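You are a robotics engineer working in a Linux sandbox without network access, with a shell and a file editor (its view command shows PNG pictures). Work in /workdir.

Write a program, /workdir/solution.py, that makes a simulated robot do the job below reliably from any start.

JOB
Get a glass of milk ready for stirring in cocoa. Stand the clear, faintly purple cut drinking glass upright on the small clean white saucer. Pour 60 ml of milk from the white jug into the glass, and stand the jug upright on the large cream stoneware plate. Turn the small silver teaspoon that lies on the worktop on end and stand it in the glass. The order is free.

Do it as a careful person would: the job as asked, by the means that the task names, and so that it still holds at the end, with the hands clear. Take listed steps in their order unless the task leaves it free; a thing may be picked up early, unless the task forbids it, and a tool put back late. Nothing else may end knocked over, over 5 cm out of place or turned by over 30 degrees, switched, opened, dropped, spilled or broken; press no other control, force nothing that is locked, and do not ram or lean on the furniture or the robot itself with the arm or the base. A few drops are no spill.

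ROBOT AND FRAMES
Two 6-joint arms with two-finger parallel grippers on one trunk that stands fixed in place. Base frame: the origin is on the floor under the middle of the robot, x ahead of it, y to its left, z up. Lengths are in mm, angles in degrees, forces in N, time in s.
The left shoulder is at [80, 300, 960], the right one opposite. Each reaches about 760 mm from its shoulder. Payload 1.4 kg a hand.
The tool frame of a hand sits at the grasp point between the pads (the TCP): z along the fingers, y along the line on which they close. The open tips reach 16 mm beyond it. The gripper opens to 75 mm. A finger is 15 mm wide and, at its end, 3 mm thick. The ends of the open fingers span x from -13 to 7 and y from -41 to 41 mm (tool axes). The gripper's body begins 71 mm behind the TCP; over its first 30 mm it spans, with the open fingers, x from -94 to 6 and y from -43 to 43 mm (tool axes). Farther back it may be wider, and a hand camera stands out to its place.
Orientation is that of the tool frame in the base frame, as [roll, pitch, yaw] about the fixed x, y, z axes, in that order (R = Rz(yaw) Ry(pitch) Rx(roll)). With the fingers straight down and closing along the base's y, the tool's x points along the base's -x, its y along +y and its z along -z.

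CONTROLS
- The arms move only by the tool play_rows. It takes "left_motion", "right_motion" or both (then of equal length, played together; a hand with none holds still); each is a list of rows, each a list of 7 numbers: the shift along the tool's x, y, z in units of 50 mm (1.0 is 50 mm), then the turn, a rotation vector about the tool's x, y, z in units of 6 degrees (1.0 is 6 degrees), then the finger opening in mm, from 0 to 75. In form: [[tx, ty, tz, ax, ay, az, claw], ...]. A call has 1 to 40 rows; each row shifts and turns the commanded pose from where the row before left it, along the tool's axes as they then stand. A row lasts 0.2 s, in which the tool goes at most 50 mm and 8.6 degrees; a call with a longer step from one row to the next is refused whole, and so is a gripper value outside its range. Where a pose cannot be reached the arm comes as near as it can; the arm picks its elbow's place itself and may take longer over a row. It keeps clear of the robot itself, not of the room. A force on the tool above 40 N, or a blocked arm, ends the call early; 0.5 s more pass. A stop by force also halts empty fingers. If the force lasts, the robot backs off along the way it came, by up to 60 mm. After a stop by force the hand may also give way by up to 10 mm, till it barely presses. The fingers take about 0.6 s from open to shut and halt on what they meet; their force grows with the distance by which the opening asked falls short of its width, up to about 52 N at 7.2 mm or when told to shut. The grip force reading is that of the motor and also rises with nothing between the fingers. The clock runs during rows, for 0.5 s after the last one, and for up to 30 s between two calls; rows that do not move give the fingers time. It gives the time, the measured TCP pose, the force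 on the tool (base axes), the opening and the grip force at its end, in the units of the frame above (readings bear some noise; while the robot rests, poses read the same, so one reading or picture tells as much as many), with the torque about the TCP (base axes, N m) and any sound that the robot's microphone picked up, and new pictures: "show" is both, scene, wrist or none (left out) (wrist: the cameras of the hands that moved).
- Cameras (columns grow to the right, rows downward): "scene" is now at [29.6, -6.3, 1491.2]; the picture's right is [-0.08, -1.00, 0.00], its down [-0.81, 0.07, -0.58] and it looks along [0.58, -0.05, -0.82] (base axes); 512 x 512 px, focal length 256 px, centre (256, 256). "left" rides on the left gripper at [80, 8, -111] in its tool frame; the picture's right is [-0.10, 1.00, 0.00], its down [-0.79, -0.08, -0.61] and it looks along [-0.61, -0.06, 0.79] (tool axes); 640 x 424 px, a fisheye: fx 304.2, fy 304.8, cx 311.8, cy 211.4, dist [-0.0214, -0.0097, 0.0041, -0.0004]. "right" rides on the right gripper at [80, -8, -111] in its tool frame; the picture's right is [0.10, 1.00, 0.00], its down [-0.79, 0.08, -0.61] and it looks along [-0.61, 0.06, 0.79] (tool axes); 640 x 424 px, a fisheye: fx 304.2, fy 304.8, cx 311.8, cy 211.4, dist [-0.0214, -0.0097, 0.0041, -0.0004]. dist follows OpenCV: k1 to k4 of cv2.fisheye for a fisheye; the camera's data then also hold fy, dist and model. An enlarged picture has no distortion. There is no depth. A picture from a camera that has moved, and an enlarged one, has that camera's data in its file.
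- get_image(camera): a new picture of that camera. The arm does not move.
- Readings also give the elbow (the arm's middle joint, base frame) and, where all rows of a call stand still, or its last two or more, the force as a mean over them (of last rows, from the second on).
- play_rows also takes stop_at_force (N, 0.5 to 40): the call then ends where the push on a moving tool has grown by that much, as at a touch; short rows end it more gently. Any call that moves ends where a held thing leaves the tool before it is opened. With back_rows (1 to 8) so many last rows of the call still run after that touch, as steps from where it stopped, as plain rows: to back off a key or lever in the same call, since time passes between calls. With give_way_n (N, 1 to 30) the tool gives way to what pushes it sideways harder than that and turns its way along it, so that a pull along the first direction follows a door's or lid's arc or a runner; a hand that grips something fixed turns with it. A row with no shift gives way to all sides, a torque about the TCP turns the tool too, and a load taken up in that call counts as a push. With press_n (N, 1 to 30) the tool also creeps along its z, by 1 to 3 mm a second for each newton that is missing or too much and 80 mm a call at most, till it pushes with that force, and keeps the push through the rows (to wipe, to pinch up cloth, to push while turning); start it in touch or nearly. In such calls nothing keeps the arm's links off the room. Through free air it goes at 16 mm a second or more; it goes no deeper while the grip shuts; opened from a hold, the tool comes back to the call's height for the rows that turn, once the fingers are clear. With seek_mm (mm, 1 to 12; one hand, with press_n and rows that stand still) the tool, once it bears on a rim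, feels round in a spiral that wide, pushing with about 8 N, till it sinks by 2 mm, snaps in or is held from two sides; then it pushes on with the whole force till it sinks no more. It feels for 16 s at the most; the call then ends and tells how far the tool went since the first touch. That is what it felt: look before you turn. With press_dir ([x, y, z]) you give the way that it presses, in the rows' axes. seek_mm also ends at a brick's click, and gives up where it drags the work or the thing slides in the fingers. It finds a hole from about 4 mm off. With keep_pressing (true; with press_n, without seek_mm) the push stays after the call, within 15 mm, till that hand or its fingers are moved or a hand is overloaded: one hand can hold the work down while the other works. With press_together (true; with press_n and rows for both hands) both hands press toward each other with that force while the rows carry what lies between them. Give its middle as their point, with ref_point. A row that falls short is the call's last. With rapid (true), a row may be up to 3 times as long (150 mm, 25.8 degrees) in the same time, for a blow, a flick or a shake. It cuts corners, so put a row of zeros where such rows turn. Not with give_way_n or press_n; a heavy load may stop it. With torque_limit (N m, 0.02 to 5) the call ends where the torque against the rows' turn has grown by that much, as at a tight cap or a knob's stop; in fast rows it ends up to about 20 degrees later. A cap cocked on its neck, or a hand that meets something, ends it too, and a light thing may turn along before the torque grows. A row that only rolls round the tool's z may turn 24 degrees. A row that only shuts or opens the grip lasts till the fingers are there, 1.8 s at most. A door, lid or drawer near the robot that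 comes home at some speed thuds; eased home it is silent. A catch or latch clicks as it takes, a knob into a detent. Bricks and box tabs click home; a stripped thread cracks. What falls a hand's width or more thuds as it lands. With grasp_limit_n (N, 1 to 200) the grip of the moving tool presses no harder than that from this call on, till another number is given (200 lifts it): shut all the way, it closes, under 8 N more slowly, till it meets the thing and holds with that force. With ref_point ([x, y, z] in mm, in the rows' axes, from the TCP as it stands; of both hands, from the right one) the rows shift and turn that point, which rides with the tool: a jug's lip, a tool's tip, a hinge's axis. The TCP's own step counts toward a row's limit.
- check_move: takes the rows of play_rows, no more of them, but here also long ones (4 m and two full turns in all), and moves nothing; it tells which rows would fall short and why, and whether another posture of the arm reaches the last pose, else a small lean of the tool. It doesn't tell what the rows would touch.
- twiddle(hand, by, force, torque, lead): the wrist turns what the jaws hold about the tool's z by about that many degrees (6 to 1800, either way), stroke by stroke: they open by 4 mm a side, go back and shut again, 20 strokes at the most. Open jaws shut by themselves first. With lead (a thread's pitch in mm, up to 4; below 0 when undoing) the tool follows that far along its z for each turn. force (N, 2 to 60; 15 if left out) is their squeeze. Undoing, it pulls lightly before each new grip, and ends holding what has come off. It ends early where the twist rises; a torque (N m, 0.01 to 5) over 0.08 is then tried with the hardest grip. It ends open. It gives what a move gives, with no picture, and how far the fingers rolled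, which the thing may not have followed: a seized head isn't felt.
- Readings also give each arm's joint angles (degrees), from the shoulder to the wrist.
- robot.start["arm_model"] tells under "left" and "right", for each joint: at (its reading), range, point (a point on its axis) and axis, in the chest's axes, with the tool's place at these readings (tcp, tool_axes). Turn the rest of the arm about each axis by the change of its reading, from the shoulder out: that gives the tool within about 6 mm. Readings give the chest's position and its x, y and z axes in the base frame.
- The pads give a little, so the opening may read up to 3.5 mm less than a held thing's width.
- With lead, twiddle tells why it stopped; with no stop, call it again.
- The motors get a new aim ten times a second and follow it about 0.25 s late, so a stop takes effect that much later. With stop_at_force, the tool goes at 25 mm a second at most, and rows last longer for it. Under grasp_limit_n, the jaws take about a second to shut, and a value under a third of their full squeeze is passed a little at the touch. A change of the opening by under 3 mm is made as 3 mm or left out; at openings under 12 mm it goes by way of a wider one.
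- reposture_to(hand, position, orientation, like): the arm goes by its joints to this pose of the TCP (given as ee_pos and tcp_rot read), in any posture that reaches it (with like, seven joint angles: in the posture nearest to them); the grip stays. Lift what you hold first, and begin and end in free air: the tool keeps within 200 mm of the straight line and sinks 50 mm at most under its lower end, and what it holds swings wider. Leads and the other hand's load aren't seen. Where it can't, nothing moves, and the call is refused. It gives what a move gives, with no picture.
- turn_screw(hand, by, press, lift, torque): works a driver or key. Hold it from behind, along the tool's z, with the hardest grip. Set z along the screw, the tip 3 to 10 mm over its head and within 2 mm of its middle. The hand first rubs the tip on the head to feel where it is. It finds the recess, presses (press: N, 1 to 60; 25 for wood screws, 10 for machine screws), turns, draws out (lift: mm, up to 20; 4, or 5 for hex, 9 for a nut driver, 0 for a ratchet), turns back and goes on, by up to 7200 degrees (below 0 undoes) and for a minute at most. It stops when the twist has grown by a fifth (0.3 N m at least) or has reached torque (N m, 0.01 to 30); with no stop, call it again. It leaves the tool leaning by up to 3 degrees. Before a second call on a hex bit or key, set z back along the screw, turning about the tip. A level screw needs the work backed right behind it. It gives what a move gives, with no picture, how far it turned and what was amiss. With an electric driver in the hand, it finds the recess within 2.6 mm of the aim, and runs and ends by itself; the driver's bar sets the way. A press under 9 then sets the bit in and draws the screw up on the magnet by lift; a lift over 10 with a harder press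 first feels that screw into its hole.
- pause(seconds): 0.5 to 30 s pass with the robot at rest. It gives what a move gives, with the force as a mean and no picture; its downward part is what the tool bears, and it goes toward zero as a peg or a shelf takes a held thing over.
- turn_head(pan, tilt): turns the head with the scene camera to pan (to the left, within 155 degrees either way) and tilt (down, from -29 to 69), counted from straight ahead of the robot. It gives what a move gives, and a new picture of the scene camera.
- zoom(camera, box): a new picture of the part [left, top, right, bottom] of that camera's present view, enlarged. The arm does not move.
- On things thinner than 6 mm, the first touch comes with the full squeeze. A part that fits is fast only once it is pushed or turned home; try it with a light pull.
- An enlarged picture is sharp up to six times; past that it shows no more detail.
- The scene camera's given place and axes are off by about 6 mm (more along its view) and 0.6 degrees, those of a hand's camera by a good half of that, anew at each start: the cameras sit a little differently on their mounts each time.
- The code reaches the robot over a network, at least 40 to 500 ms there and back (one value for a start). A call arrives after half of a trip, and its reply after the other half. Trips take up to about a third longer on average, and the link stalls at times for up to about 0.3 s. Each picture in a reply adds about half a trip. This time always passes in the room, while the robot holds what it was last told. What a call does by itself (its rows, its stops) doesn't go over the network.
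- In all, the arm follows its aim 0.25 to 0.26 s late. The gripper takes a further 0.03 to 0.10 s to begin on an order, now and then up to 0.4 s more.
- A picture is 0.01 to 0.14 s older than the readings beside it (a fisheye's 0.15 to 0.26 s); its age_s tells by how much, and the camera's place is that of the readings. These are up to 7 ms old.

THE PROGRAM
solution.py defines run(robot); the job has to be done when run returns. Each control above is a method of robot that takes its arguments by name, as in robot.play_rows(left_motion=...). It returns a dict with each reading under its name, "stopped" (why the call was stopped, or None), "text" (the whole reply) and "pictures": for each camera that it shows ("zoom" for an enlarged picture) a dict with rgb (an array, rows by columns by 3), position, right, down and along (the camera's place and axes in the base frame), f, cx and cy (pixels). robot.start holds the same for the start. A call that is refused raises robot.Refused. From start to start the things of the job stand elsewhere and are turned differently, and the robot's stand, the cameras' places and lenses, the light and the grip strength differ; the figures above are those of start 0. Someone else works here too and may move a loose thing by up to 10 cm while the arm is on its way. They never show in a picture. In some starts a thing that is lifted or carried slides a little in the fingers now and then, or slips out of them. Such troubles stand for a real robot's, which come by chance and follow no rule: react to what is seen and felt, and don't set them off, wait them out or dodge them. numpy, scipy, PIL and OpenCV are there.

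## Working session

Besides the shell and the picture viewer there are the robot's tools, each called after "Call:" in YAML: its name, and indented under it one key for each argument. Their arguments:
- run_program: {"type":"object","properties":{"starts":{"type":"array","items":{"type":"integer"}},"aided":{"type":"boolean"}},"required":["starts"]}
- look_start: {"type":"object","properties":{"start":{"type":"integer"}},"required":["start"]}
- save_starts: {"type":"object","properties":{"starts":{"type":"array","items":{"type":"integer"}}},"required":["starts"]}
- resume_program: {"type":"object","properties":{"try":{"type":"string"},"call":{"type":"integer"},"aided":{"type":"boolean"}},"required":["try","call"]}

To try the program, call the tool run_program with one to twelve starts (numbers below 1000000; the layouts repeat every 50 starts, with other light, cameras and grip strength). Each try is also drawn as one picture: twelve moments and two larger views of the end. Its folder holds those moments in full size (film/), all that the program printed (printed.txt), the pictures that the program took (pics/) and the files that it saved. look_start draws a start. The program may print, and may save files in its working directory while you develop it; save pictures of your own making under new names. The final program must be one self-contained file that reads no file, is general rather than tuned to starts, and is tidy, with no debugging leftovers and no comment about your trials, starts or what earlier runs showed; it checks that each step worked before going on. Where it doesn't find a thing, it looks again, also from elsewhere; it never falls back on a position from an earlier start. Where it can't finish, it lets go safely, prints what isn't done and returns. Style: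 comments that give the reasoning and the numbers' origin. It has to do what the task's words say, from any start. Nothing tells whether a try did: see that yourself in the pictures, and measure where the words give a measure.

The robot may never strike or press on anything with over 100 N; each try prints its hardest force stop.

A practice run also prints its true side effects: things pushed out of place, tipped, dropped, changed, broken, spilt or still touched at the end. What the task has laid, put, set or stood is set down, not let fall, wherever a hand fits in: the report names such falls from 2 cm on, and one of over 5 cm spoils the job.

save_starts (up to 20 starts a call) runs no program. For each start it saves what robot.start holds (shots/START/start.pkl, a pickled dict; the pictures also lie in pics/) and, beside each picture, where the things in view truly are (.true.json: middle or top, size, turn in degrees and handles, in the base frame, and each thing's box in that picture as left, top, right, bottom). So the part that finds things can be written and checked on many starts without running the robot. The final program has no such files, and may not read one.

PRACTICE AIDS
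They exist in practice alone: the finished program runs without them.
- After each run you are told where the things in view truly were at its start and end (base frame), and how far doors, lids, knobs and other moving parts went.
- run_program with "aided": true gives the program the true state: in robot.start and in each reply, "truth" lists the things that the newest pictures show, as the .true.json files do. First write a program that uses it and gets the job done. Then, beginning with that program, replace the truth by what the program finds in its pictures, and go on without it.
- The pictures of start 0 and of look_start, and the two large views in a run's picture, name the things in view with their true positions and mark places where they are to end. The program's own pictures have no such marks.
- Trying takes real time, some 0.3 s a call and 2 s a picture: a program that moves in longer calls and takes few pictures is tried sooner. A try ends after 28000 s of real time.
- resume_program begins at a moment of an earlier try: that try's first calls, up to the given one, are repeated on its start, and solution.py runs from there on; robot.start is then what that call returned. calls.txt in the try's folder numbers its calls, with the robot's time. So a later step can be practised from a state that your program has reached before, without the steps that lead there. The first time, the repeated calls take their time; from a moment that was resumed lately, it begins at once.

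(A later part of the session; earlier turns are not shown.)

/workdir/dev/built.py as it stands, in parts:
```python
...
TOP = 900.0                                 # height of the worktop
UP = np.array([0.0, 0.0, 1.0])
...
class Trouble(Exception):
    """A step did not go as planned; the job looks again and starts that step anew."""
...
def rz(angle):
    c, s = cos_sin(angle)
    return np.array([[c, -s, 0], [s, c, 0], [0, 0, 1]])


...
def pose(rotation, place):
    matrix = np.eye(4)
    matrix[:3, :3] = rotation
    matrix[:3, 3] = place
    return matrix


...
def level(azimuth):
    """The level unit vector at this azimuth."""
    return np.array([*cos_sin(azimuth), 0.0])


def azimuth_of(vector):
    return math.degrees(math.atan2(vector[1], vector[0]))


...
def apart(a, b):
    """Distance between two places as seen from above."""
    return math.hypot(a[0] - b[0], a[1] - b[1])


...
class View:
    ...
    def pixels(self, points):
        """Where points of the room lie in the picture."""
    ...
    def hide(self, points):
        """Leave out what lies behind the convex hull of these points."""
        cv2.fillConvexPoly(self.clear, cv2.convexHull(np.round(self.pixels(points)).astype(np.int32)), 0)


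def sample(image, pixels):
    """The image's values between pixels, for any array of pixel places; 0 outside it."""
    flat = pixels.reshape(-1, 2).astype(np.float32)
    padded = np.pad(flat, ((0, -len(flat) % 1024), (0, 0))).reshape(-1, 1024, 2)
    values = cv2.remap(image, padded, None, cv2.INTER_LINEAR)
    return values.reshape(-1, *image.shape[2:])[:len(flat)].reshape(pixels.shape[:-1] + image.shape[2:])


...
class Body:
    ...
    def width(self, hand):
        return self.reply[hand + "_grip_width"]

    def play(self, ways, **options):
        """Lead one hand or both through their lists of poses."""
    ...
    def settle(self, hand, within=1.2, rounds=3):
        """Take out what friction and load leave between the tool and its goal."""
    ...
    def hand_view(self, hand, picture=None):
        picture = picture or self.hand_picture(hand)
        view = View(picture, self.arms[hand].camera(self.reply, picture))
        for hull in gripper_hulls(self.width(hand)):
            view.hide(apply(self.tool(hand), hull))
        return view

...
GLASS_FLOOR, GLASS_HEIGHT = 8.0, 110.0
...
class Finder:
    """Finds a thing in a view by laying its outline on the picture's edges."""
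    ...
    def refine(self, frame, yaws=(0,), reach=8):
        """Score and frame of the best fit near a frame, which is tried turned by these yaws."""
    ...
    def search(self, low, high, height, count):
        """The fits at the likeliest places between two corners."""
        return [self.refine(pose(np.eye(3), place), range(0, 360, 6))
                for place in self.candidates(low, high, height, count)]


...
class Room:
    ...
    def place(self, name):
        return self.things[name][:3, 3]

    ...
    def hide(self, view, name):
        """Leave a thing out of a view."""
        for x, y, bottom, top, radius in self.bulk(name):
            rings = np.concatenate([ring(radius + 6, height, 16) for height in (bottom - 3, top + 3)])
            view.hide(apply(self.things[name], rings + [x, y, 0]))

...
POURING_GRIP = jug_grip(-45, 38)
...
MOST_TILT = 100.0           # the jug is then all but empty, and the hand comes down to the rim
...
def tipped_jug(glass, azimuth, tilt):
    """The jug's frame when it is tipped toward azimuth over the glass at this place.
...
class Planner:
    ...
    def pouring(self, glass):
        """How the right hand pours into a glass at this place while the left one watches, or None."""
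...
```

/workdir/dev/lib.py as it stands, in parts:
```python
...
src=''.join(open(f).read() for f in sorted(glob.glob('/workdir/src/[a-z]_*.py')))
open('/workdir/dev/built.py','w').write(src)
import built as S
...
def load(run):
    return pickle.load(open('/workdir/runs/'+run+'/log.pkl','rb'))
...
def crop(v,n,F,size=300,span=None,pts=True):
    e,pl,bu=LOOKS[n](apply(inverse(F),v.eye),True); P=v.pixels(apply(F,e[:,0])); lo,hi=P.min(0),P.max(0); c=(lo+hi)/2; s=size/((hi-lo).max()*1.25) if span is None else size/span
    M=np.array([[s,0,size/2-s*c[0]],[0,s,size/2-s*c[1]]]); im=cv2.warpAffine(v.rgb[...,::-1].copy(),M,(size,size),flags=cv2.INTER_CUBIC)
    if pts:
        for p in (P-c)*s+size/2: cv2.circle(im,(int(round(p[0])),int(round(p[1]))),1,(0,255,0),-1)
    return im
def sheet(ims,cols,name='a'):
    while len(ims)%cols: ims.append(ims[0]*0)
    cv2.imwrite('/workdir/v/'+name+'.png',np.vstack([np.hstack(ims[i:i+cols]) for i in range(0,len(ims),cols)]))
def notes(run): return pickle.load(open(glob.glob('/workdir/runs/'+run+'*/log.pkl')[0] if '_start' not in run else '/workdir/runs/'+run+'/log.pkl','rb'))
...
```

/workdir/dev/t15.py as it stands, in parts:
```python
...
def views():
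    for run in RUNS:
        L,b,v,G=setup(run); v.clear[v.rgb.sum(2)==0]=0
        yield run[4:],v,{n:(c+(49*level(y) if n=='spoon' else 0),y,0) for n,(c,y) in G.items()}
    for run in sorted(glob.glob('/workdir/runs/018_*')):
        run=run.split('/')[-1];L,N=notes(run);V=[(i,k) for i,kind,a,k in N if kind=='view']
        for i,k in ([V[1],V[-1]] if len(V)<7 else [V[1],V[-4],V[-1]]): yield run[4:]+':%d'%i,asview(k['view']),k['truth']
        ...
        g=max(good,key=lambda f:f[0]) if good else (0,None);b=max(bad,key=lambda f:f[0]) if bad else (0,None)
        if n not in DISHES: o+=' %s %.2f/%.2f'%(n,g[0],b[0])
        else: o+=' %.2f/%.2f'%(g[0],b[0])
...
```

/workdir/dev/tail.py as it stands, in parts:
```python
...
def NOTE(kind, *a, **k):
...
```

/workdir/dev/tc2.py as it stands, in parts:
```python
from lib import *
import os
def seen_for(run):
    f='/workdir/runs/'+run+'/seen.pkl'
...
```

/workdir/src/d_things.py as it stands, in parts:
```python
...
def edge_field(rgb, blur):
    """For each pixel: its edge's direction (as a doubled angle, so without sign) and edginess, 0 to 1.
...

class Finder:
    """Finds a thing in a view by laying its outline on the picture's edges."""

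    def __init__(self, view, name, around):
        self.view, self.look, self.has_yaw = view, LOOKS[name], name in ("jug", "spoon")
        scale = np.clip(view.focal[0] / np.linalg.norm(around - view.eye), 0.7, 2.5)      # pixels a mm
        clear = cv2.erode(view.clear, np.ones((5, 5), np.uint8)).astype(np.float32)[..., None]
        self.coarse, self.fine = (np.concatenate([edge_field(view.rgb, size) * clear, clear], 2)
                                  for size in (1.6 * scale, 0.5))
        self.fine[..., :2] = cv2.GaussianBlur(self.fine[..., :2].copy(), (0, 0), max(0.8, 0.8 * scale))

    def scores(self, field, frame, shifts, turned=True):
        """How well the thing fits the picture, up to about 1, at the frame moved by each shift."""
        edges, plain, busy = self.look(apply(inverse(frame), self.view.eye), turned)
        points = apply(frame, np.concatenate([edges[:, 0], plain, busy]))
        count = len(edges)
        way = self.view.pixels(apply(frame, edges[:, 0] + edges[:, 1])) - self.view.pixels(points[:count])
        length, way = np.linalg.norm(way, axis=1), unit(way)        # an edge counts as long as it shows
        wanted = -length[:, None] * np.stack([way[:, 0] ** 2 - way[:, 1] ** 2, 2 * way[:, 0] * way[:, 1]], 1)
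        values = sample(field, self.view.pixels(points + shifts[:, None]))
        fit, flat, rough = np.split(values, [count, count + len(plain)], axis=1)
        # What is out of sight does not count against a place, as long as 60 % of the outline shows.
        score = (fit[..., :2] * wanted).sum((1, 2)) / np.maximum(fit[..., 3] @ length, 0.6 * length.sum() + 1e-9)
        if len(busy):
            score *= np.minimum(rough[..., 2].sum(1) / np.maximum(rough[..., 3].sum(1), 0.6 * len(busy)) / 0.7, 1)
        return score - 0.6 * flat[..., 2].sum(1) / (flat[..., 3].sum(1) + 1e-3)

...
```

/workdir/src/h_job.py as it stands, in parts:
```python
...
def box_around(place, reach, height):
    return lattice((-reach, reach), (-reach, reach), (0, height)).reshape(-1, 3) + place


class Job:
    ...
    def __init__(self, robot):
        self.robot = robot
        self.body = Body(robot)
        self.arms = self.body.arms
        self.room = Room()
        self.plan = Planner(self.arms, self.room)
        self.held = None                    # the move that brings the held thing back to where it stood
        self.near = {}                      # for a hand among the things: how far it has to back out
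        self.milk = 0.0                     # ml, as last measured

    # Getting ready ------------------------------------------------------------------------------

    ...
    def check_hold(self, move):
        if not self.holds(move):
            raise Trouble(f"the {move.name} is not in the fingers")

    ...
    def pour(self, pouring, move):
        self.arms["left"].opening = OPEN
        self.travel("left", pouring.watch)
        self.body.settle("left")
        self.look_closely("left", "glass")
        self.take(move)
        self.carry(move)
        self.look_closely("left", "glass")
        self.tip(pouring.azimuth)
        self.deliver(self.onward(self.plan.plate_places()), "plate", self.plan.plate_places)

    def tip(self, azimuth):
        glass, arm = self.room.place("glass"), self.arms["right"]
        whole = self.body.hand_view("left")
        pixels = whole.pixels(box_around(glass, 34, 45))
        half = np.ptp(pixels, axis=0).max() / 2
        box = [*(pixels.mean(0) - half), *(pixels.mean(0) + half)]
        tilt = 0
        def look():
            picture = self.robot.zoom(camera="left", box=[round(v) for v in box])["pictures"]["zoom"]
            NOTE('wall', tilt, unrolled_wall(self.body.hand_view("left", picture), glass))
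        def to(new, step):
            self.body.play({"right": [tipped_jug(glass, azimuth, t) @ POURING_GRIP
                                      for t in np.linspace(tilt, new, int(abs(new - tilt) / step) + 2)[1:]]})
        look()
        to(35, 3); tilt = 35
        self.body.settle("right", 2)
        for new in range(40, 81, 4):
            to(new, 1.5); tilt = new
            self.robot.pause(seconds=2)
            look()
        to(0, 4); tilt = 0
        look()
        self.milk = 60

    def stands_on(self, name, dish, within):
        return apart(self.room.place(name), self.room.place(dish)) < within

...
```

View /workdir/v/a.png

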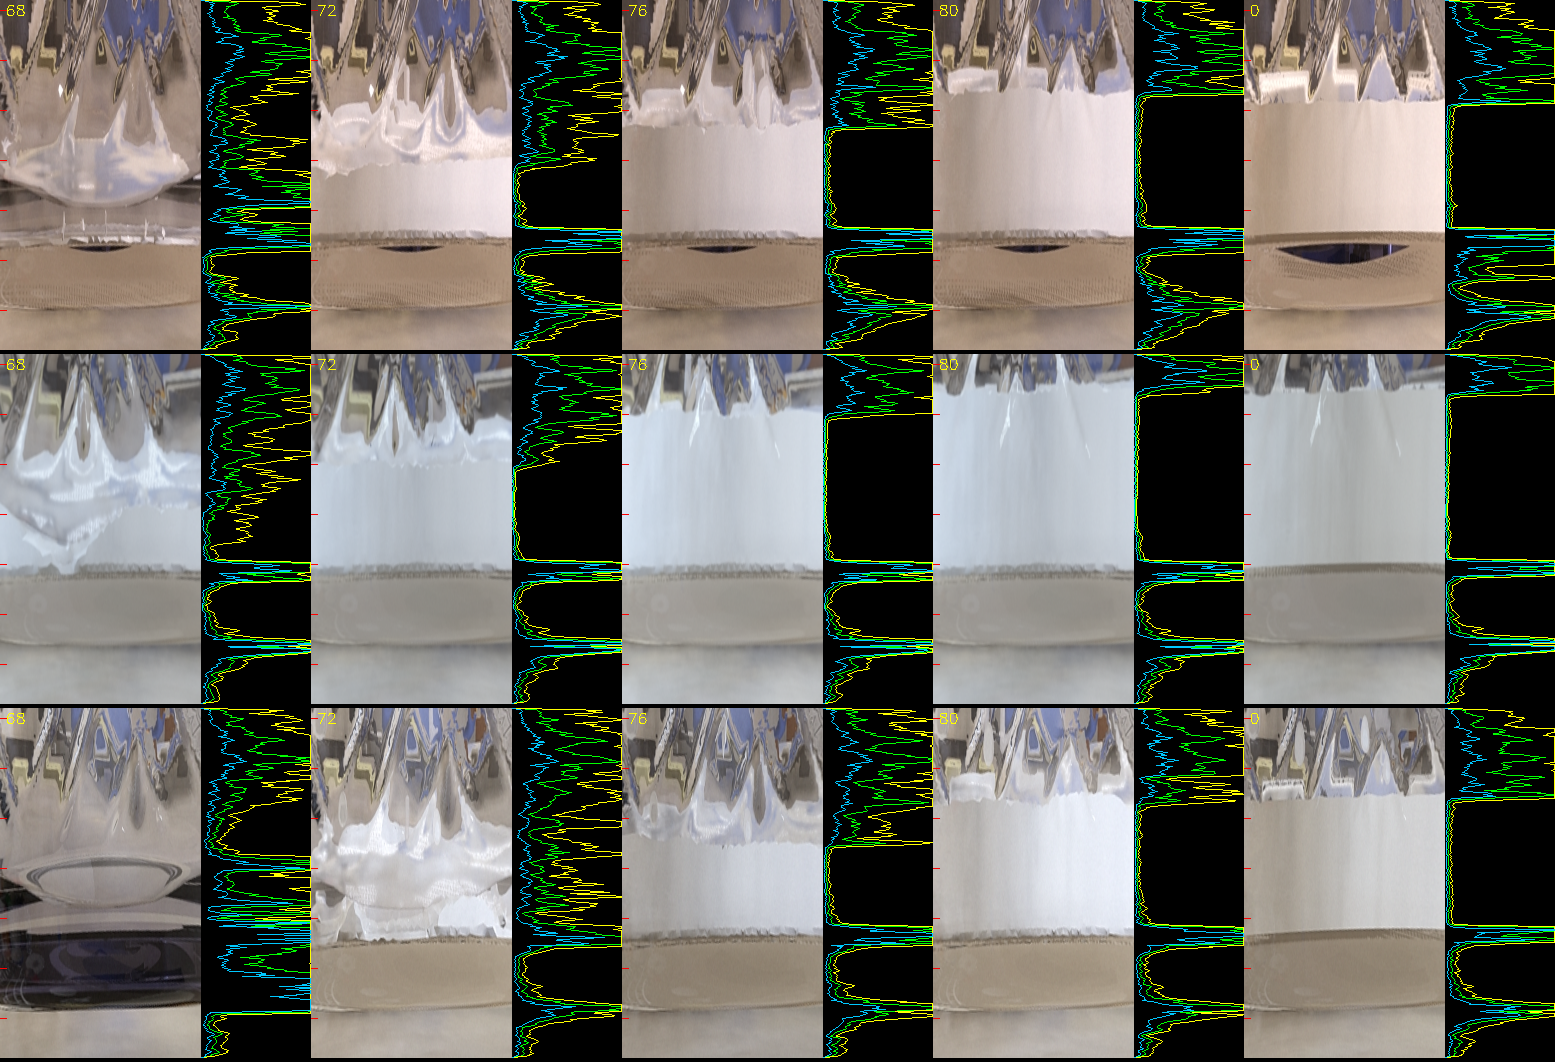

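```bash
cd /workdir; cat > src/g_milk.py <<'E'


# ------------------------------------------------------------------------------------------------
# Measuring the milk
# ------------------------------------------------------------------------------------------------
# Seen from the side, milk is an even light band that begins at the glass's floor; above it, the cut
# pattern makes the wall busy. Both ends are read from one picture, so the camera's pitch drops out.

MILK = 60.0                                 # ml
ML_PER_MM = 3.7                             # the glass is 68.6 mm wide inside
ML_PER_DEGREE = 4.5                         # the most that the jug gives for a degree of tilt
WALL_HEIGHTS = np.arange(-4, 45, 0.1)


def unrolled_wall(view, glass):
    """The picture of the glass's near wall by height (rows) and angle (columns)."""
    toward = azimuth_of(view.eye - glass)
    ways = np.array([level(toward + angle) for angle in np.arange(-50, 50.1, 0.5)])
    points = glass + 35 * ways + UP * WALL_HEIGHTS[:, None, None]
    return sample(view.rgb.astype(np.float32), view.pixels(points))


def read_milk(wall):
    """The millilitres that an unrolled wall shows."""
    light = cv2.GaussianBlur(np.log(wall.mean(2) + 10), (0, 0), 3, sigmaY=1.5)
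    slope = np.gradient(light, WALL_HEIGHTS, axis=0)
    rise = np.median(slope[:, 40:-40], axis=1) * (np.abs(WALL_HEIGHTS - GLASS_FLOOR) < 5)
    floor = rise.argmax()
    if rise[floor] < 0.08:
        raise Trouble("the glass's floor is not to be seen")
    # The thick foot is nearly black under air, and light as soon as milk covers it.
    if np.median(light[floor - 50:floor - 20]) < np.median(light[floor + 5:floor + 40]) - 0.6:
        return 0.0
    rough = np.percentile(np.abs(slope[floor + 12:]), 70, axis=1)
    depth = 0.1 * (12 + np.argmax(np.append(rough, np.inf) > 0.02 + 2 * rough[:60].min()))
    return ML_PER_MM * depth
E
cd dev; cat > tw.py <<'E'
from lib import *
for run in sys.argv[1:]:
    L,N=notes(run); print(run)
    for a in [a for i,kind,a,k in N if kind=='wall']:
        wall=a[1].astype(np.float32)
        light = cv2.GaussianBlur(np.log(wall.mean(2) + 10), (0, 0), 3, sigmaY=1.5)
        slope = np.gradient(light, WALL_HEIGHTS, axis=0)
        rise = np.median(slope[:, 40:-40], axis=1) * (np.abs(WALL_HEIGHTS - GLASS_FLOOR) < 5)
        floor = rise.argmax(); rough = np.percentile(np.abs(slope[floor + 12:]), 70, axis=1)
        print('  %5.1f floor %.1f rise %.2f dark %.2f noise %.3f  ml %.1f'%(a[0],WALL_HEIGHTS[floor],rise[floor],np.median(light[floor - 50:floor - 20])-np.median(light[floor + 5:floor + 40]),rough[:60].min(),read_milk(wall)), [round(float(.1*(12+np.argmax(rough>t))),1) for t in (.02,.03,.04,.06,.1)])
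E
python tw.py 018_start23 018_start6 018_start28
```

```text
018_start23
    0.0 floor 7.7 rise 3.06 dark -1.00 noise 0.104  ml 0.0 [1.2, 1.2, 1.2, 1.2, 1.2]
   40.0 floor 7.8 rise 2.92 dark -0.97 noise 0.126  ml 0.0 [1.2, 1.2, 1.2, 1.2, 1.2]
   44.0 floor 7.8 rise 3.01 dark -0.96 noise 0.121  ml 0.0 [1.2, 1.2, 1.2, 1.2, 1.2]
   48.0 floor 7.7 rise 2.97 dark -0.95 noise 0.103  ml 0.0 [1.2, 1.2, 1.2, 1.2, 1.2]
   52.0 floor 7.7 rise 2.95 dark -0.96 noise 0.120  ml 0.0 [1.2, 1.2, 1.2, 1.2, 1.2]
   56.0 floor 7.8 rise 2.90 dark -0.95 noise 0.118  ml 0.0 [1.2, 1.2, 1.2, 1.2, 1.2]
   60.0 floor 7.7 rise 2.96 dark -0.95 noise 0.119  ml 0.0 [1.2, 1.2, 1.2, 1.2, 1.2]
   64.0 floor 7.8 rise 2.91 dark -0.93 noise 0.107  ml 0.0 [1.2, 1.2, 1.2, 1.2, 1.2]
   68.0 floor 6.8 rise 0.66 dark -0.02 noise 0.067  ml 4.4 [1.2, 1.2, 1.2, 1.2, 1.2]
   72.0 floor 7.2 rise 0.71 dark -0.32 noise 0.005  ml 25.9 [1.2, 7.0, 7.1, 7.1, 7.6]
   76.0 floor 6.3 rise 0.93 dark -0.23 noise 0.006  ml 4.4 [1.2, 1.2, 1.2, 1.2, 1.2]
   80.0 floor 6.4 rise 1.42 dark -0.23 noise 0.005  ml 4.4 [1.2, 1.2, 1.2, 1.2, 1.2]
    0.0 floor 6.5 rise 2.24 dark -0.19 noise 0.004  ml 4.4 [1.2, 1.2, 1.2, 1.2, 1.2]
018_start6
    0.0 floor 9.6 rise 2.85 dark -1.05 noise 0.102  ml 0.0 [1.2, 1.2, 1.2, 1.2, 1.2]
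   40.0 floor 9.6 rise 2.69 dark -0.99 noise 0.125  ml 0.0 [1.2, 1.2, 1.2, 1.2, 1.2]
   44.0 floor 9.6 rise 2.67 dark -0.98 noise 0.118  ml 0.0 [1.2, 1.2, 1.2, 1.2, 1.2]
   48.0 floor 9.6 rise 2.71 dark -0.99 noise 0.122  ml 0.0 [1.2, 1.2, 1.2, 1.2, 1.2]
   52.0 floor 9.6 rise 2.66 dark -0.98 noise 0.115  ml 0.0 [1.2, 1.2, 1.2, 1.2, 1.2]
   56.0 floor 9.7 rise 2.62 dark -0.98 noise 0.112  ml 0.0 [1.2, 1.2, 1.2, 1.2, 1.2]
   60.0 floor 9.6 rise 2.73 dark -0.99 noise 0.121  ml 0.0 [1.2, 1.2, 1.2, 1.2, 1.2]
   64.0 floor 12.7 rise 0.45 dark -0.20 noise 0.034  ml 4.4 [1.2, 1.2, 1.2, 1.2, 1.2]
   68.0 floor 9.2 rise 0.37 dark -0.30 noise 0.014  ml 10.4 [1.2, 1.2, 1.2, 3.6, 8.0]
   72.0 floor 9.9 rise 0.36 dark -0.30 noise 0.002  ml 36.3 [9.6, 9.8, 10.0, 10.3, 12.2]
   76.0 floor 9.2 rise 0.37 dark -0.28 noise 0.003  ml 4.4 [1.2, 15.3, 15.4, 15.5, 15.7]
   80.0 floor 9.2 rise 0.37 dark -0.28 noise 0.002  ml 65.1 [1.2, 17.7, 17.7, 17.8, 17.9]
    0.0 floor 10.0 rise 0.91 dark -0.27 noise 0.002  ml 61.8 [16.7, 16.7, 16.8, 16.8, 16.9]
018_start28
    0.0 floor 8.6 rise 2.92 dark -1.10 noise 0.086  ml 0.0 [1.2, 1.2, 1.2, 1.2, 1.4]
   40.0 floor 8.5 rise 2.77 dark -1.04 noise 0.072  ml 0.0 [1.2, 1.2, 1.2, 1.2, 1.4]
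   44.0 floor 8.5 rise 2.88 dark -1.04 noise 0.074  ml 0.0 [1.2, 1.2, 1.2, 1.2, 1.2]
   48.0 floor 8.4 rise 2.65 dark -1.04 noise 0.071  ml 0.0 [1.2, 1.2, 1.2, 1.2, 1.2]
   52.0 floor 8.5 rise 2.75 dark -1.04 noise 0.081  ml 0.0 [1.2, 1.2, 1.2, 1.2, 1.2]
   56.0 floor 8.4 rise 2.75 dark -1.04 noise 0.065  ml 0.0 [1.2, 1.2, 1.2, 1.2, 1.2]
   60.0 floor 8.5 rise 2.71 dark -1.03 noise 0.075  ml 0.0 [1.2, 1.2, 1.2, 1.2, 1.4]
   64.0 floor 8.4 rise 2.76 dark -1.03 noise 0.073  ml 0.0 [1.2, 1.2, 1.2, 1.2, 1.2]
   68.0 floor 8.6 rise 2.72 dark -1.03 noise 0.069  ml 0.0 [1.2, 1.2, 1.2, 1.2, 1.2]
   72.0 floor 7.8 rise 0.83 dark -0.31 noise 0.037  ml 4.4 [1.2, 1.2, 1.2, 1.2, 1.2]
   76.0 floor 8.3 rise 0.76 dark -0.35 noise 0.004  ml 4.4 [1.2, 1.2, 8.8, 8.9, 8.9]
   80.0 floor 8.3 rise 0.71 dark -0.35 noise 0.004  ml 47.7 [1.2, 12.9, 13.0, 13.0, 13.1]
    0.0 floor 8.8 rise 1.19 dark -0.36 noise 0.005  ml 47.4 [12.8, 12.8, 12.9, 12.9, 13.0]
```

```bash
cd /workdir; python - <<'E'
s=open('src/g_milk.py').read()
s=s[:s.index('def read_milk')]+'''def read_milk(wall):
    """The millilitres that an unrolled wall shows; under about 25 it shows none."""
    light = cv2.GaussianBlur(np.log(wall.mean(2) + 10), (0, 0), 3, sigmaY=1.5)
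    slope = np.gradient(light, WALL_HEIGHTS, axis=0)
    # With milk or without, the thick foot is darker than the wall above it.
    if np.median(slope, axis=1)[np.abs(WALL_HEIGHTS - GLASS_FLOOR) < 5].max() < 0.12:
        raise Trouble("the glass is not where the milk goes")
    busy = WALL_HEIGHTS[np.percentile(np.abs(slope), 70, axis=1) > 0.04]       # ten times the grain
    inside = GLASS_FLOOR + 6
    band = busy[busy > inside].min(initial=WALL_HEIGHTS[-1]) - busy[busy < inside].max(initial=0)
    return ML_PER_MM * (band + BLURRED_ENDS) if band > 4 else 0.0
'''
s=s.replace("WALL_HEIGHTS = np","BLURRED_ENDS = 0.7                          # mm that the band seems shorter than it is\nWALL_HEIGHTS = np")
open('src/g_milk.py','w').write(s)
E
cd dev; cat > tw.py <<'E'
from lib import *
for run in sys.argv[1:]:
    L,N=notes(run); print(run)
    for a in [a for i,kind,a,k in N if kind=='wall']:
        wall=a[1].astype(np.float32)
        light = cv2.GaussianBlur(np.log(wall.mean(2) + 10), (0, 0), 3, sigmaY=1.5)
        slope = np.gradient(light, WALL_HEIGHTS, axis=0); r=np.percentile(np.abs(slope), 70, axis=1)
        busy=WALL_HEIGHTS[r>.04]
        if a[0]>58 or a[0]==0: print('  %5.1f rise %.2f  %.1f-%.1f noise %.3f ml %.1f'%(a[0],np.median(slope, axis=1)[np.abs(WALL_HEIGHTS - GLASS_FLOOR) < 5].max(),busy[busy<14].max(),busy[busy>14].min(),np.median(r[160:220]),read_milk(wall)))
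E
python tw.py 018_start23 018_start6 018_start28
```

```text
018_start23
    0.0 rise 2.92  13.9-14.0 noise 0.188 ml 0.0
   60.0 rise 2.74  13.9-14.0 noise 0.185 ml 0.0
   64.0 rise 2.62  13.9-14.0 noise 0.189 ml 0.0
   68.0 rise 0.47  13.9-14.0 noise 0.123 ml 0.0
   72.0 rise 0.60  8.2-14.3 noise 0.084 ml 25.2
   76.0 rise 0.63  8.2-18.0 noise 0.007 ml 38.9
   80.0 rise 0.60  8.3-21.4 noise 0.006 ml 51.1
    0.0 rise 1.41  8.2-20.5 noise 0.007 ml 48.1
018_start6
    0.0 rise 2.60  13.9-14.0 noise 0.226 ml 0.0
   60.0 rise 2.48  13.9-14.0 noise 0.204 ml 0.0
   64.0 rise 0.12  13.9-14.0 noise 0.188 ml 0.0
   68.0 rise 0.31  13.9-14.0 noise 0.067 ml 0.0
   72.0 rise 0.33  10.3-19.9 noise 0.004 ml 38.1
   76.0 rise 0.34  10.3-24.6 noise 0.004 ml 55.5
   80.0 rise 0.34  10.3-26.9 noise 0.004 ml 64.0
    0.0 rise 0.84  10.5-26.8 noise 0.005 ml 62.9
018_start28
    0.0 rise 2.61  13.9-14.0 noise 0.163 ml 0.0
   60.0 rise 2.47  13.9-14.0 noise 0.155 ml 0.0
   64.0 rise 2.48  13.9-14.0 noise 0.149 ml 0.0
   68.0 rise 2.53  13.9-14.0 noise 0.157 ml 0.0
   72.0 rise 0.39  13.9-14.0 noise 0.099 ml 0.0
   76.0 rise 0.61  9.3-17.1 noise 0.008 ml 31.5
   80.0 rise 0.62  9.3-21.3 noise 0.006 ml 47.0
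    0.0 rise 0.99  9.2-21.7 noise 0.007 ml 48.8
```

```bash
cd /workdir; python - <<'E'
s=open('src/g_milk.py').read()
s=s[:s.index('def read_milk')]+'''def read_milk(wall):
    """The millilitres that an unrolled wall shows; under about 25 it shows none."""
    light = cv2.GaussianBlur(np.log(wall.mean(2) + 10), (0, 0), 3, sigmaY=1.5)
    slope = np.percentile(np.abs(np.gradient(light, WALL_HEIGHTS, axis=0)), 70, axis=1)
    busy = slope > 0.04                     # a mm; ten times what the grain gives
    inside = GLASS_FLOOR + 6                # above the floor even if the heights are 4 mm off
    bottom = WALL_HEIGHTS[busy & (WALL_HEIGHTS < inside)].max(initial=0)
    top = WALL_HEIGHTS[busy & (WALL_HEIGHTS > inside)].min(initial=WALL_HEIGHTS[-1])
    if bottom < GLASS_FLOOR - 5 or busy[WALL_HEIGHTS > 35].mean() < 0.6:
        raise Trouble("the glass is not where the milk goes")
    return ML_PER_MM * (top - bottom + BLURRED_ENDS) if top - bottom > 4 else 0.0
'''
open('src/g_milk.py','w').write(s)
s=open('src/h_job.py').read()
a=s.index('    def tip(self, azimuth):'); b=s.index('    def stands_on(')
s=s[:a]+'''    def gauge(self):
        """A function that measures the milk with the left camera, from where that now is."""
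        glass = self.room.place("glass")
        pixels = self.body.hand_view("left").pixels(box_around(glass, 34, 45))
        half = np.ptp(pixels, axis=0).max() / 2
        box = [round(value) for value in (*(pixels.mean(0) - half), *(pixels.mean(0) + half))]

        def measure():
            picture = self.robot.zoom(camera="left", box=box)["pictures"]["zoom"]
            wall = unrolled_wall(self.body.hand_view("left", picture), glass)
            NOTE('wall', self.tilt, wall, self.body.width('right'))
            self.milk = read_milk(wall)
            NOTE('milk', '%.1f' % self.milk)
        return measure

    def tip(self, azimuth, tilt, step):
        """Tip the jug about its lip to this tilt, by step degrees a row."""
        tilts = np.linspace(self.tilt, tilt, int(abs(tilt - self.tilt) / step) + 2)[1:]
        self.tilt = tilt
        self.body.play({"right": [tipped_jug(self.room.place("glass"), azimuth, each) @ POURING_GRIP
                                  for each in tilts]})

    def fill(self, move, azimuth):
        """Tip the jug a little at a time, each time by less than the missing milk calls for.

        What runs out at a tilt is what the jug cannot hold there, so the flow ends by itself.
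        """
        measure, reached = self.gauge(), 35.0
        measure()
        while self.milk < MILK - 3.5 and reached < MOST_TILT:
            try:
                self.tip(azimuth, 35, 3)
                self.body.settle("right", 2)
                self.tip(azimuth, reached, 3)
                while self.milk < MILK - 1 and reached < MOST_TILT:
                    self.check_hold(move)
                    reached += np.clip(0.75 * (MILK - self.milk) / ML_PER_DEGREE, 0.5, 4)
                    self.tip(azimuth, reached, 1.5)
                    self.robot.pause(seconds=2.5)
                    measure()
            finally:
                self.tip(azimuth, 0, 4)
            measure()                       # the ripples, which read up to 3 ml high, are gone by now
        if self.milk < MILK - 3.5:
            raise Trouble("the jug is empty")

'''+s[b:]
s=s.replace('''        self.tip(pouring.azimuth)
''','''        self.fill(move, pouring.azimuth)
''')
s=s.replace('''        self.milk = 0.0                     # ml, as last measured
''','''        self.milk = 0.0                     # ml, as last measured
        self.tilt = 0.0                     # of the jug
''')
open('src/h_job.py','w').write(s)
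E
cd dev; python tw.py 018_start23 018_start6 018_start28 | awk '{printf "%s:%s ", $1,$NF}'; echo; cat > t16.py <<'E'
# show the best false and the true spoon fits
from t15 import *
ims=[]
for j,(tag,v,T) in enumerate(views()):
    if j%2!=int(sys.argv[1]): continue
    R=Room()
    for n in('glass','jug','plate','saucer'):
        R.things[n]=pose(rz(T[n][1]),T[n][0]); R.hide(v,n)
    n='spoon';F=Finder(v,n,np.array([550,0,900]));e=T['plate'][0][0]-150
    fits=F.search([e-20,-400],[e+330,620],TOP,14)
    bad=[f for f in fits if apart(f[1][:3,3],T[n][0])>40];b=max(bad,key=lambda f:f[0])
    g=F.refine(pose(rz(T[n][1]),T[n][0]),range(-6,7,3))
    rank=[i for i,f in enumerate(fits) if apart(f[1][:3,3],T[n][0])<16]
    print(tag,'%.2f/%.2f'%(g[0],b[0]),rank,T[n][0],b[1][:3,3],T[n][2],flush=True)
    for f in(g,b):
        im=crop(v,n,f[1],150,170,pts=f is b);cv2.putText(im,'%s %.2f'%(tag[5:],f[0]),(2,12),0,.4,(0,0,255),1);ims.append(im)
pickle.dump(ims,open('/tmp/ims%s.pkl'%sys.argv[1],'wb'))
E
(OMP_NUM_THREADS=1 python t16.py 0 > /tmp/o0 &  OMP_NUM_THREADS=1 python t16.py 1 > /tmp/o1; wait); cat /tmp/o0 /tmp/o1; python -c "
from lib import *
sheet(pickle.load(open('/tmp/ims0.pkl','rb'))+pickle.load(open('/tmp/ims1.pkl','rb')),10)"
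```

```text
018_start23:018_start23 0.0:0.0 60.0:0.0 64.0:0.0 68.0:0.0 72.0:25.2 76.0:38.9 80.0:51.1 0.0:48.1 018_start6:018_start6 0.0:0.0 60.0:0.0 64.0:0.0 68.0:0.0 72.0:38.1 76.0:55.5 80.0:64.0 0.0:62.9 018_start28:018_start28 0.0:0.0 60.0:0.0 64.0:0.0 68.0:0.0 72.0:0.0 76.0:31.5 80.0:47.0 0.0:48.8 
start2 0.38/0.44 [0, 2] [549.97 358.63 900.  ] [605.4 598.  900. ] 0
start7 0.42/0.37 [3, 11] [519.42 387.88 900.  ] [592.9 583.9 900. ] 0
start11 0.48/0.24 [1] [470.84 183.58 900.  ] [ 735.7 -377.3  900. ] 0
start24 0.45/0.43 [4] [486.42 -92.88 900.  ] [ 773.1 -320.4  900. ] 0
start36 0.51/0.24 [3] [442.8  221.64 900.  ] [414.7 625.3 900. ] 0
start0:26 0.30/0.32 [9] [487.33 136.95 900.  ] [ 715.4 -296.   900. ] 1
start10:26 0.44/0.34 [1] [485.33 -23.86 900.  ] [512.  642.6 900. ] 0
start2:26 0.37/0.41 [0] [549.97 358.63 900.  ] [604. 597. 900.] 0
start23:26 0.29/0.29 [4] [471.5  368.54 900.  ] [ 730. -272.  900.] 0
start23:164 0.31/0.43 [3] [471.5  368.54 900.  ] [ 726.5 -168.6  900. ] 0
start28:165 -0.02/0.25 [] [360.44 -57.07 906.  ] [ 546.8 -171.9  900. ] 76
start6:26 0.41/0.39 [1] [506. 234. 900.] [498.7 638.  900. ] 0
start6:260 0.00/0.38 [] [595.14 116.76 911.  ] [498.6 638.  900. ] 76Traceback (most recent call last):
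  File "/workdir/dev/t16.py", line 4, in <module>
    for j,(tag,v,T) in enumerate(views()):
                       ~~~~~~~~~^^^^^^^^^
  File "/workdir/dev/t15.py", line 5, in views
    L,b,v,G=setup(run); v.clear[v.rgb.sum(2)==0]=0
            ~~~~~^^^^^
  File "/workdir/dev/lib.py", line 15, in setup
    L=load(run); b=Body(Replay(L)); c,b.head_error=pickle.load(open('/workdir/runs/'+run+'/cal.pkl','rb'))
                   ^^^^
NameError: name 'Body' is not defined
Traceback (most recent call last):
  File "<string>", line 3, in <module>
    sheet(pickle.load(open('/tmp/ims0.pkl','rb'))+pickle.load(open('/tmp/ims1.pkl','rb')),10)
                      ~~~~^^^^^^^^^^^^^^^^^^^^^^
FileNotFoundError: [Errno 2] No such file or directory: '/tmp/ims0.pkl'
```

View /workdir/v/a.png

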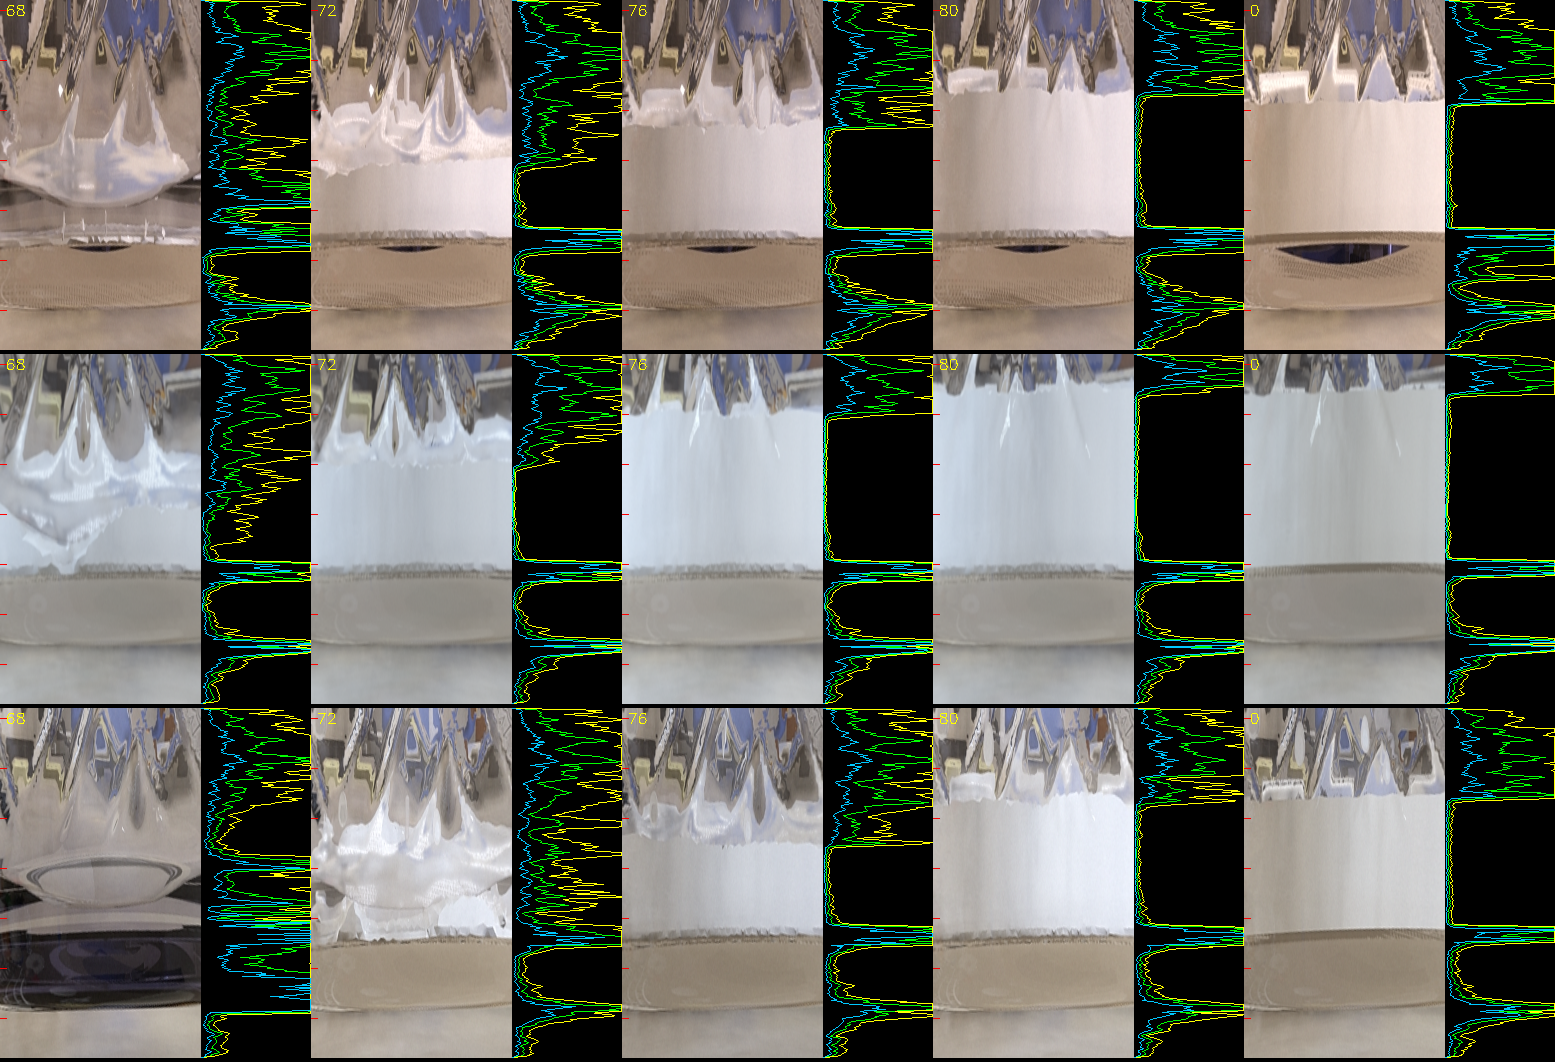

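```bash
cd /workdir/dev; python - <<'E'
s=open('lib.py').read()
s=s.replace("open('/workdir/dev/built.py','w').write(src)","import os\nif open('/workdir/dev/built.py').read()!=src: open('/tmp/b%d'%os.getpid(),'w').write(src); os.system('cp /tmp/b%d /workdir/dev/.b%d; mv /workdir/dev/.b%d /workdir/dev/built.py'%((os.getpid(),)*3))")
open('lib.py','w').write(s)
E
cat > par.sh <<'E'
#!/bin/bash
s=$1; shift
OMP_NUM_THREADS=1 python $s 0 "$@" > /tmp/o0 2>&1 &  OMP_NUM_THREADS=1 python $s 1 "$@" > /tmp/o1 2>&1; wait; cat /tmp/o0 /tmp/o1
E
chmod +x par.sh; ./par.sh t16.py | head -13;  python -c "
from lib import *
sheet(pickle.load(open('/tmp/ims0.pkl','rb'))+pickle.load(open('/tmp/ims1.pkl','rb')),10)"
```

```text
start23 0.36/0.22 [2] [471.5  368.54 900.  ] [637.1 378.5 900. ] 0
start4 0.51/0.29 [1, 4] [419.44 278.75 900.  ] [ 635.1 -114.6  900. ] 0
start8 0.43/0.30 [2] [594.64 144.2  900.  ] [603.1 588.5 900. ] 0
start18 0.51/0.29 [1, 3] [479.48 354.96 900.  ] [473.7 633.1 900. ] 0
start28 0.64/0.19 [1] [338.76 135.04 900.  ] [360.8 543.2 900. ] 0
start38 0.49/0.25 [1, 9, 11] [453.71 354.97 900.  ] [412.3 594.7 900. ] 0
start0:89 0.29/0.33 [12] [487.33 136.95 900.  ] [ 715.4 -296.   900. ] 1
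start10:87 0.42/0.33 [1] [485.33 -23.86 900.  ] [517.5 648.5 900. ] 0
start2:34 0.38/0.33 [0] [549.97 358.63 900.  ] [605.7 584.4 900. ] 0
start23:139 0.30/0.43 [2, 9] [471.5  368.54 900.  ] [ 726.5 -168.4  900. ] 0
start28:26 0.59/0.21 [0] [338.76 135.04 900.  ] [360.7 543.4 900. ] 0
start28:201 -0.04/0.25 [] [456.15 100.54 910.  ] [ 547.1 -170.7  900. ] 63
start6:198 0.50/0.36 [1] [527.99 138.14 899.  ] [501.5 638.8 900. ] 5
```

View /workdir/v/a.png

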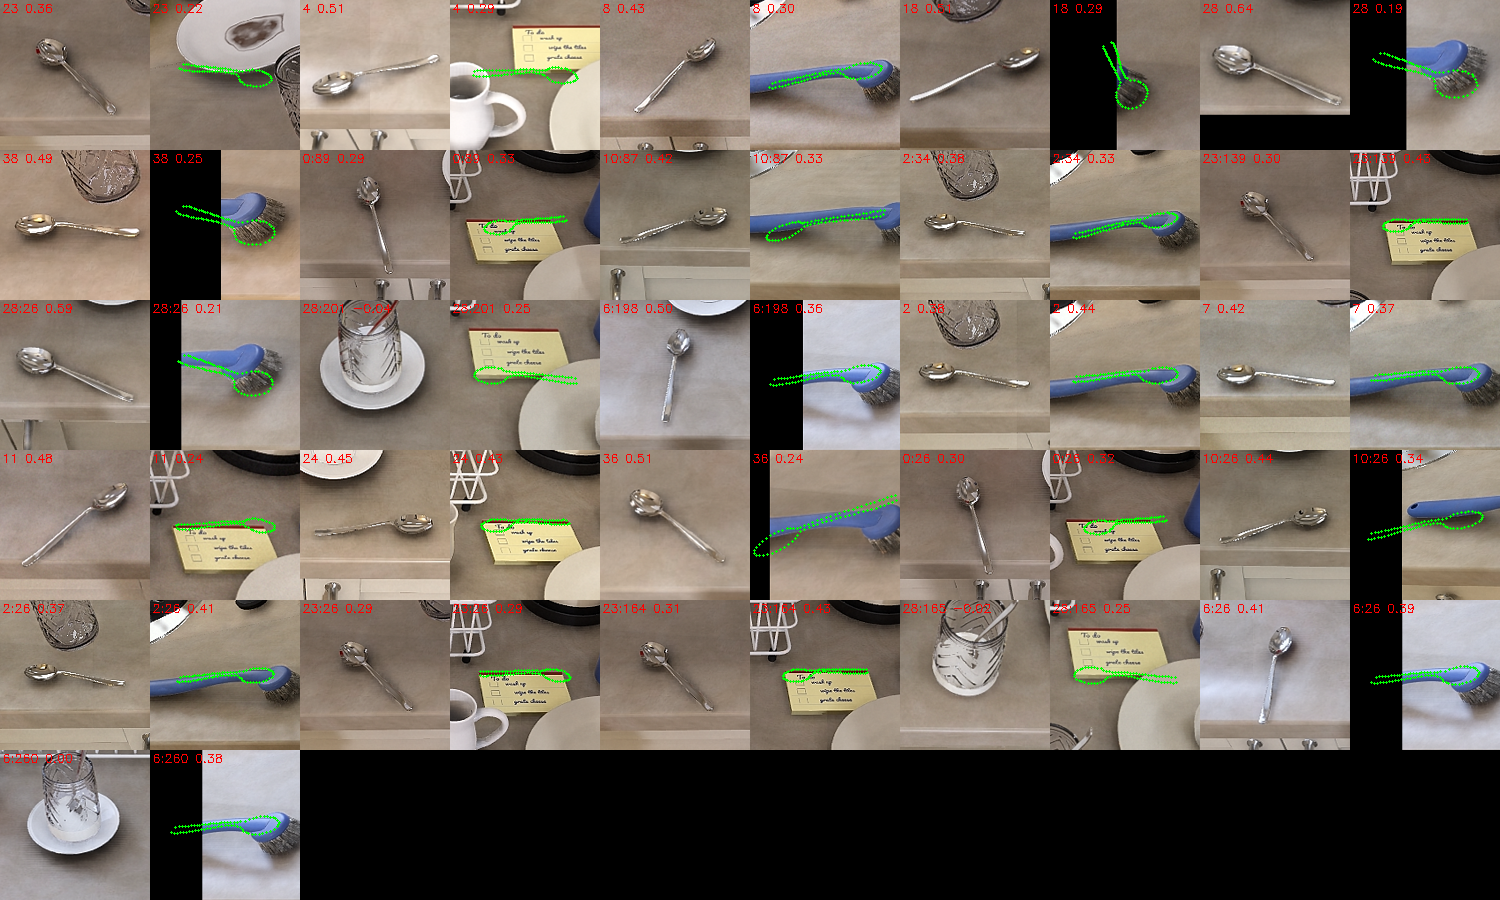

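```bash
cd /workdir; python - <<'E'
s=open('src/d_things.py').read()
s=s.replace('''class Finder:
''','''def tint(view):
    """For each pixel: how far its colour is from the view's usual one, whatever its brightness."""
    colour = cv2.GaussianBlur(np.log(view.rgb.astype(np.float32) + 25), (0, 0), 1.5)
    colour -= colour.mean(2, keepdims=True)
    return np.linalg.norm(colour - np.median(colour[view.clear > 0][::7], axis=0), axis=2)


class Finder:
''')
s=s.replace('''        self.coarse, self.fine = (np.concatenate([edge_field(view.rgb, size) * clear, clear], 2)
                                  for size in (1.6 * scale, 0.5))
''','''        # The job's things and the worktop are all but grey, so what is gaudy is not plain either.
        gaudy = np.clip((tint(view) - 0.18) / 0.1, 0, 1)
        self.coarse, self.fine = (np.dstack([field, np.ones_like(gaudy), np.maximum(field[..., 2], gaudy)]) * clear
                                  for field in (edge_field(view.rgb, 1.6 * scale), edge_field(view.rgb, 0.5)))
''')
s=s.replace("return score - 0.6 * flat[..., 2].sum(1)","return score - 0.6 * flat[..., 4].sum(1)")
open('src/d_things.py','w').write(s)
E
cd dev; time ./par.sh t16.py | cut -c1-60;  python -c "
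from lib import *
sheet(pickle.load(open('/tmp/ims0.pkl','rb'))+pickle.load(open('/tmp/ims1.pkl','rb')),10)"
```

```text
start23 0.36/0.22 [2] [471.5  368.54 900.  ] [637.1 378.5 90
start4 0.51/0.29 [1, 4] [419.44 278.75 900.  ] [ 635.1 -114.
start8 0.43/0.24 [2] [594.64 144.2  900.  ] [603.1 588.5 900
start18 0.51/0.29 [1, 3] [479.48 354.96 900.  ] [473.7 633.1
start28 0.64/0.09 [1] [338.76 135.04 900.  ] [366.3 537.6 90
start38 0.49/0.23 [1, 9, 11] [453.71 354.97 900.  ] [447.  2
start0:89 0.29/0.33 [11] [487.33 136.95 900.  ] [ 715.4 -296
start10:87 0.42/0.31 [1] [485.33 -23.86 900.  ] [511.6 642.4
start2:34 0.38/0.28 [0] [549.97 358.63 900.  ] [605.6 584.3 
start23:139 0.30/0.43 [2, 8] [471.5  368.54 900.  ] [ 726.5 
start28:26 0.59/0.19 [0] [338.76 135.04 900.  ] [ 268.3 -362
start28:201 -0.04/0.25 [] [456.15 100.54 910.  ] [ 547.1 -17
start6:198 0.50/0.33 [1] [527.99 138.14 899.  ] [501.  638.5
start2 0.38/0.34 [0, 2] [549.97 358.63 900.  ] [606.5 587.2 
start7 0.42/0.32 [3, 11] [519.42 387.88 900.  ] [596.2 581.8
start11 0.48/0.24 [1] [470.84 183.58 900.  ] [ 735.7 -377.3 
start24 0.45/0.43 [4] [486.42 -92.88 900.  ] [ 773.1 -320.4 
start36 0.51/0.14 [3] [442.8  221.64 900.  ] [411.6 495.6 90
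start0:26 0.30/0.32 [9] [487.33 136.95 900.  ] [ 715.4 -296.
start10:26 0.44/0.31 [1] [485.33 -23.86 900.  ] [512.  642.6
start2:26 0.37/0.29 [0] [549.97 358.63 900.  ] [605.3 584.3 
start23:26 0.29/0.29 [4] [471.5  368.54 900.  ] [ 730. -272.
start23:164 0.31/0.43 [3] [471.5  368.54 900.  ] [ 726.5 -16
start28:165 -0.02/0.25 [] [360.44 -57.07 906.  ] [ 546.8 -17
start6:26 0.41/0.38 [1] [506. 234. 900.] [500.7 637.7 900. ]
start6:260 0.00/0.33 [] [595.14 116.76 911.  ] [501.2 638.5 
real	0m21.137s
user	0m40.441s
sys	0m0.941s
```

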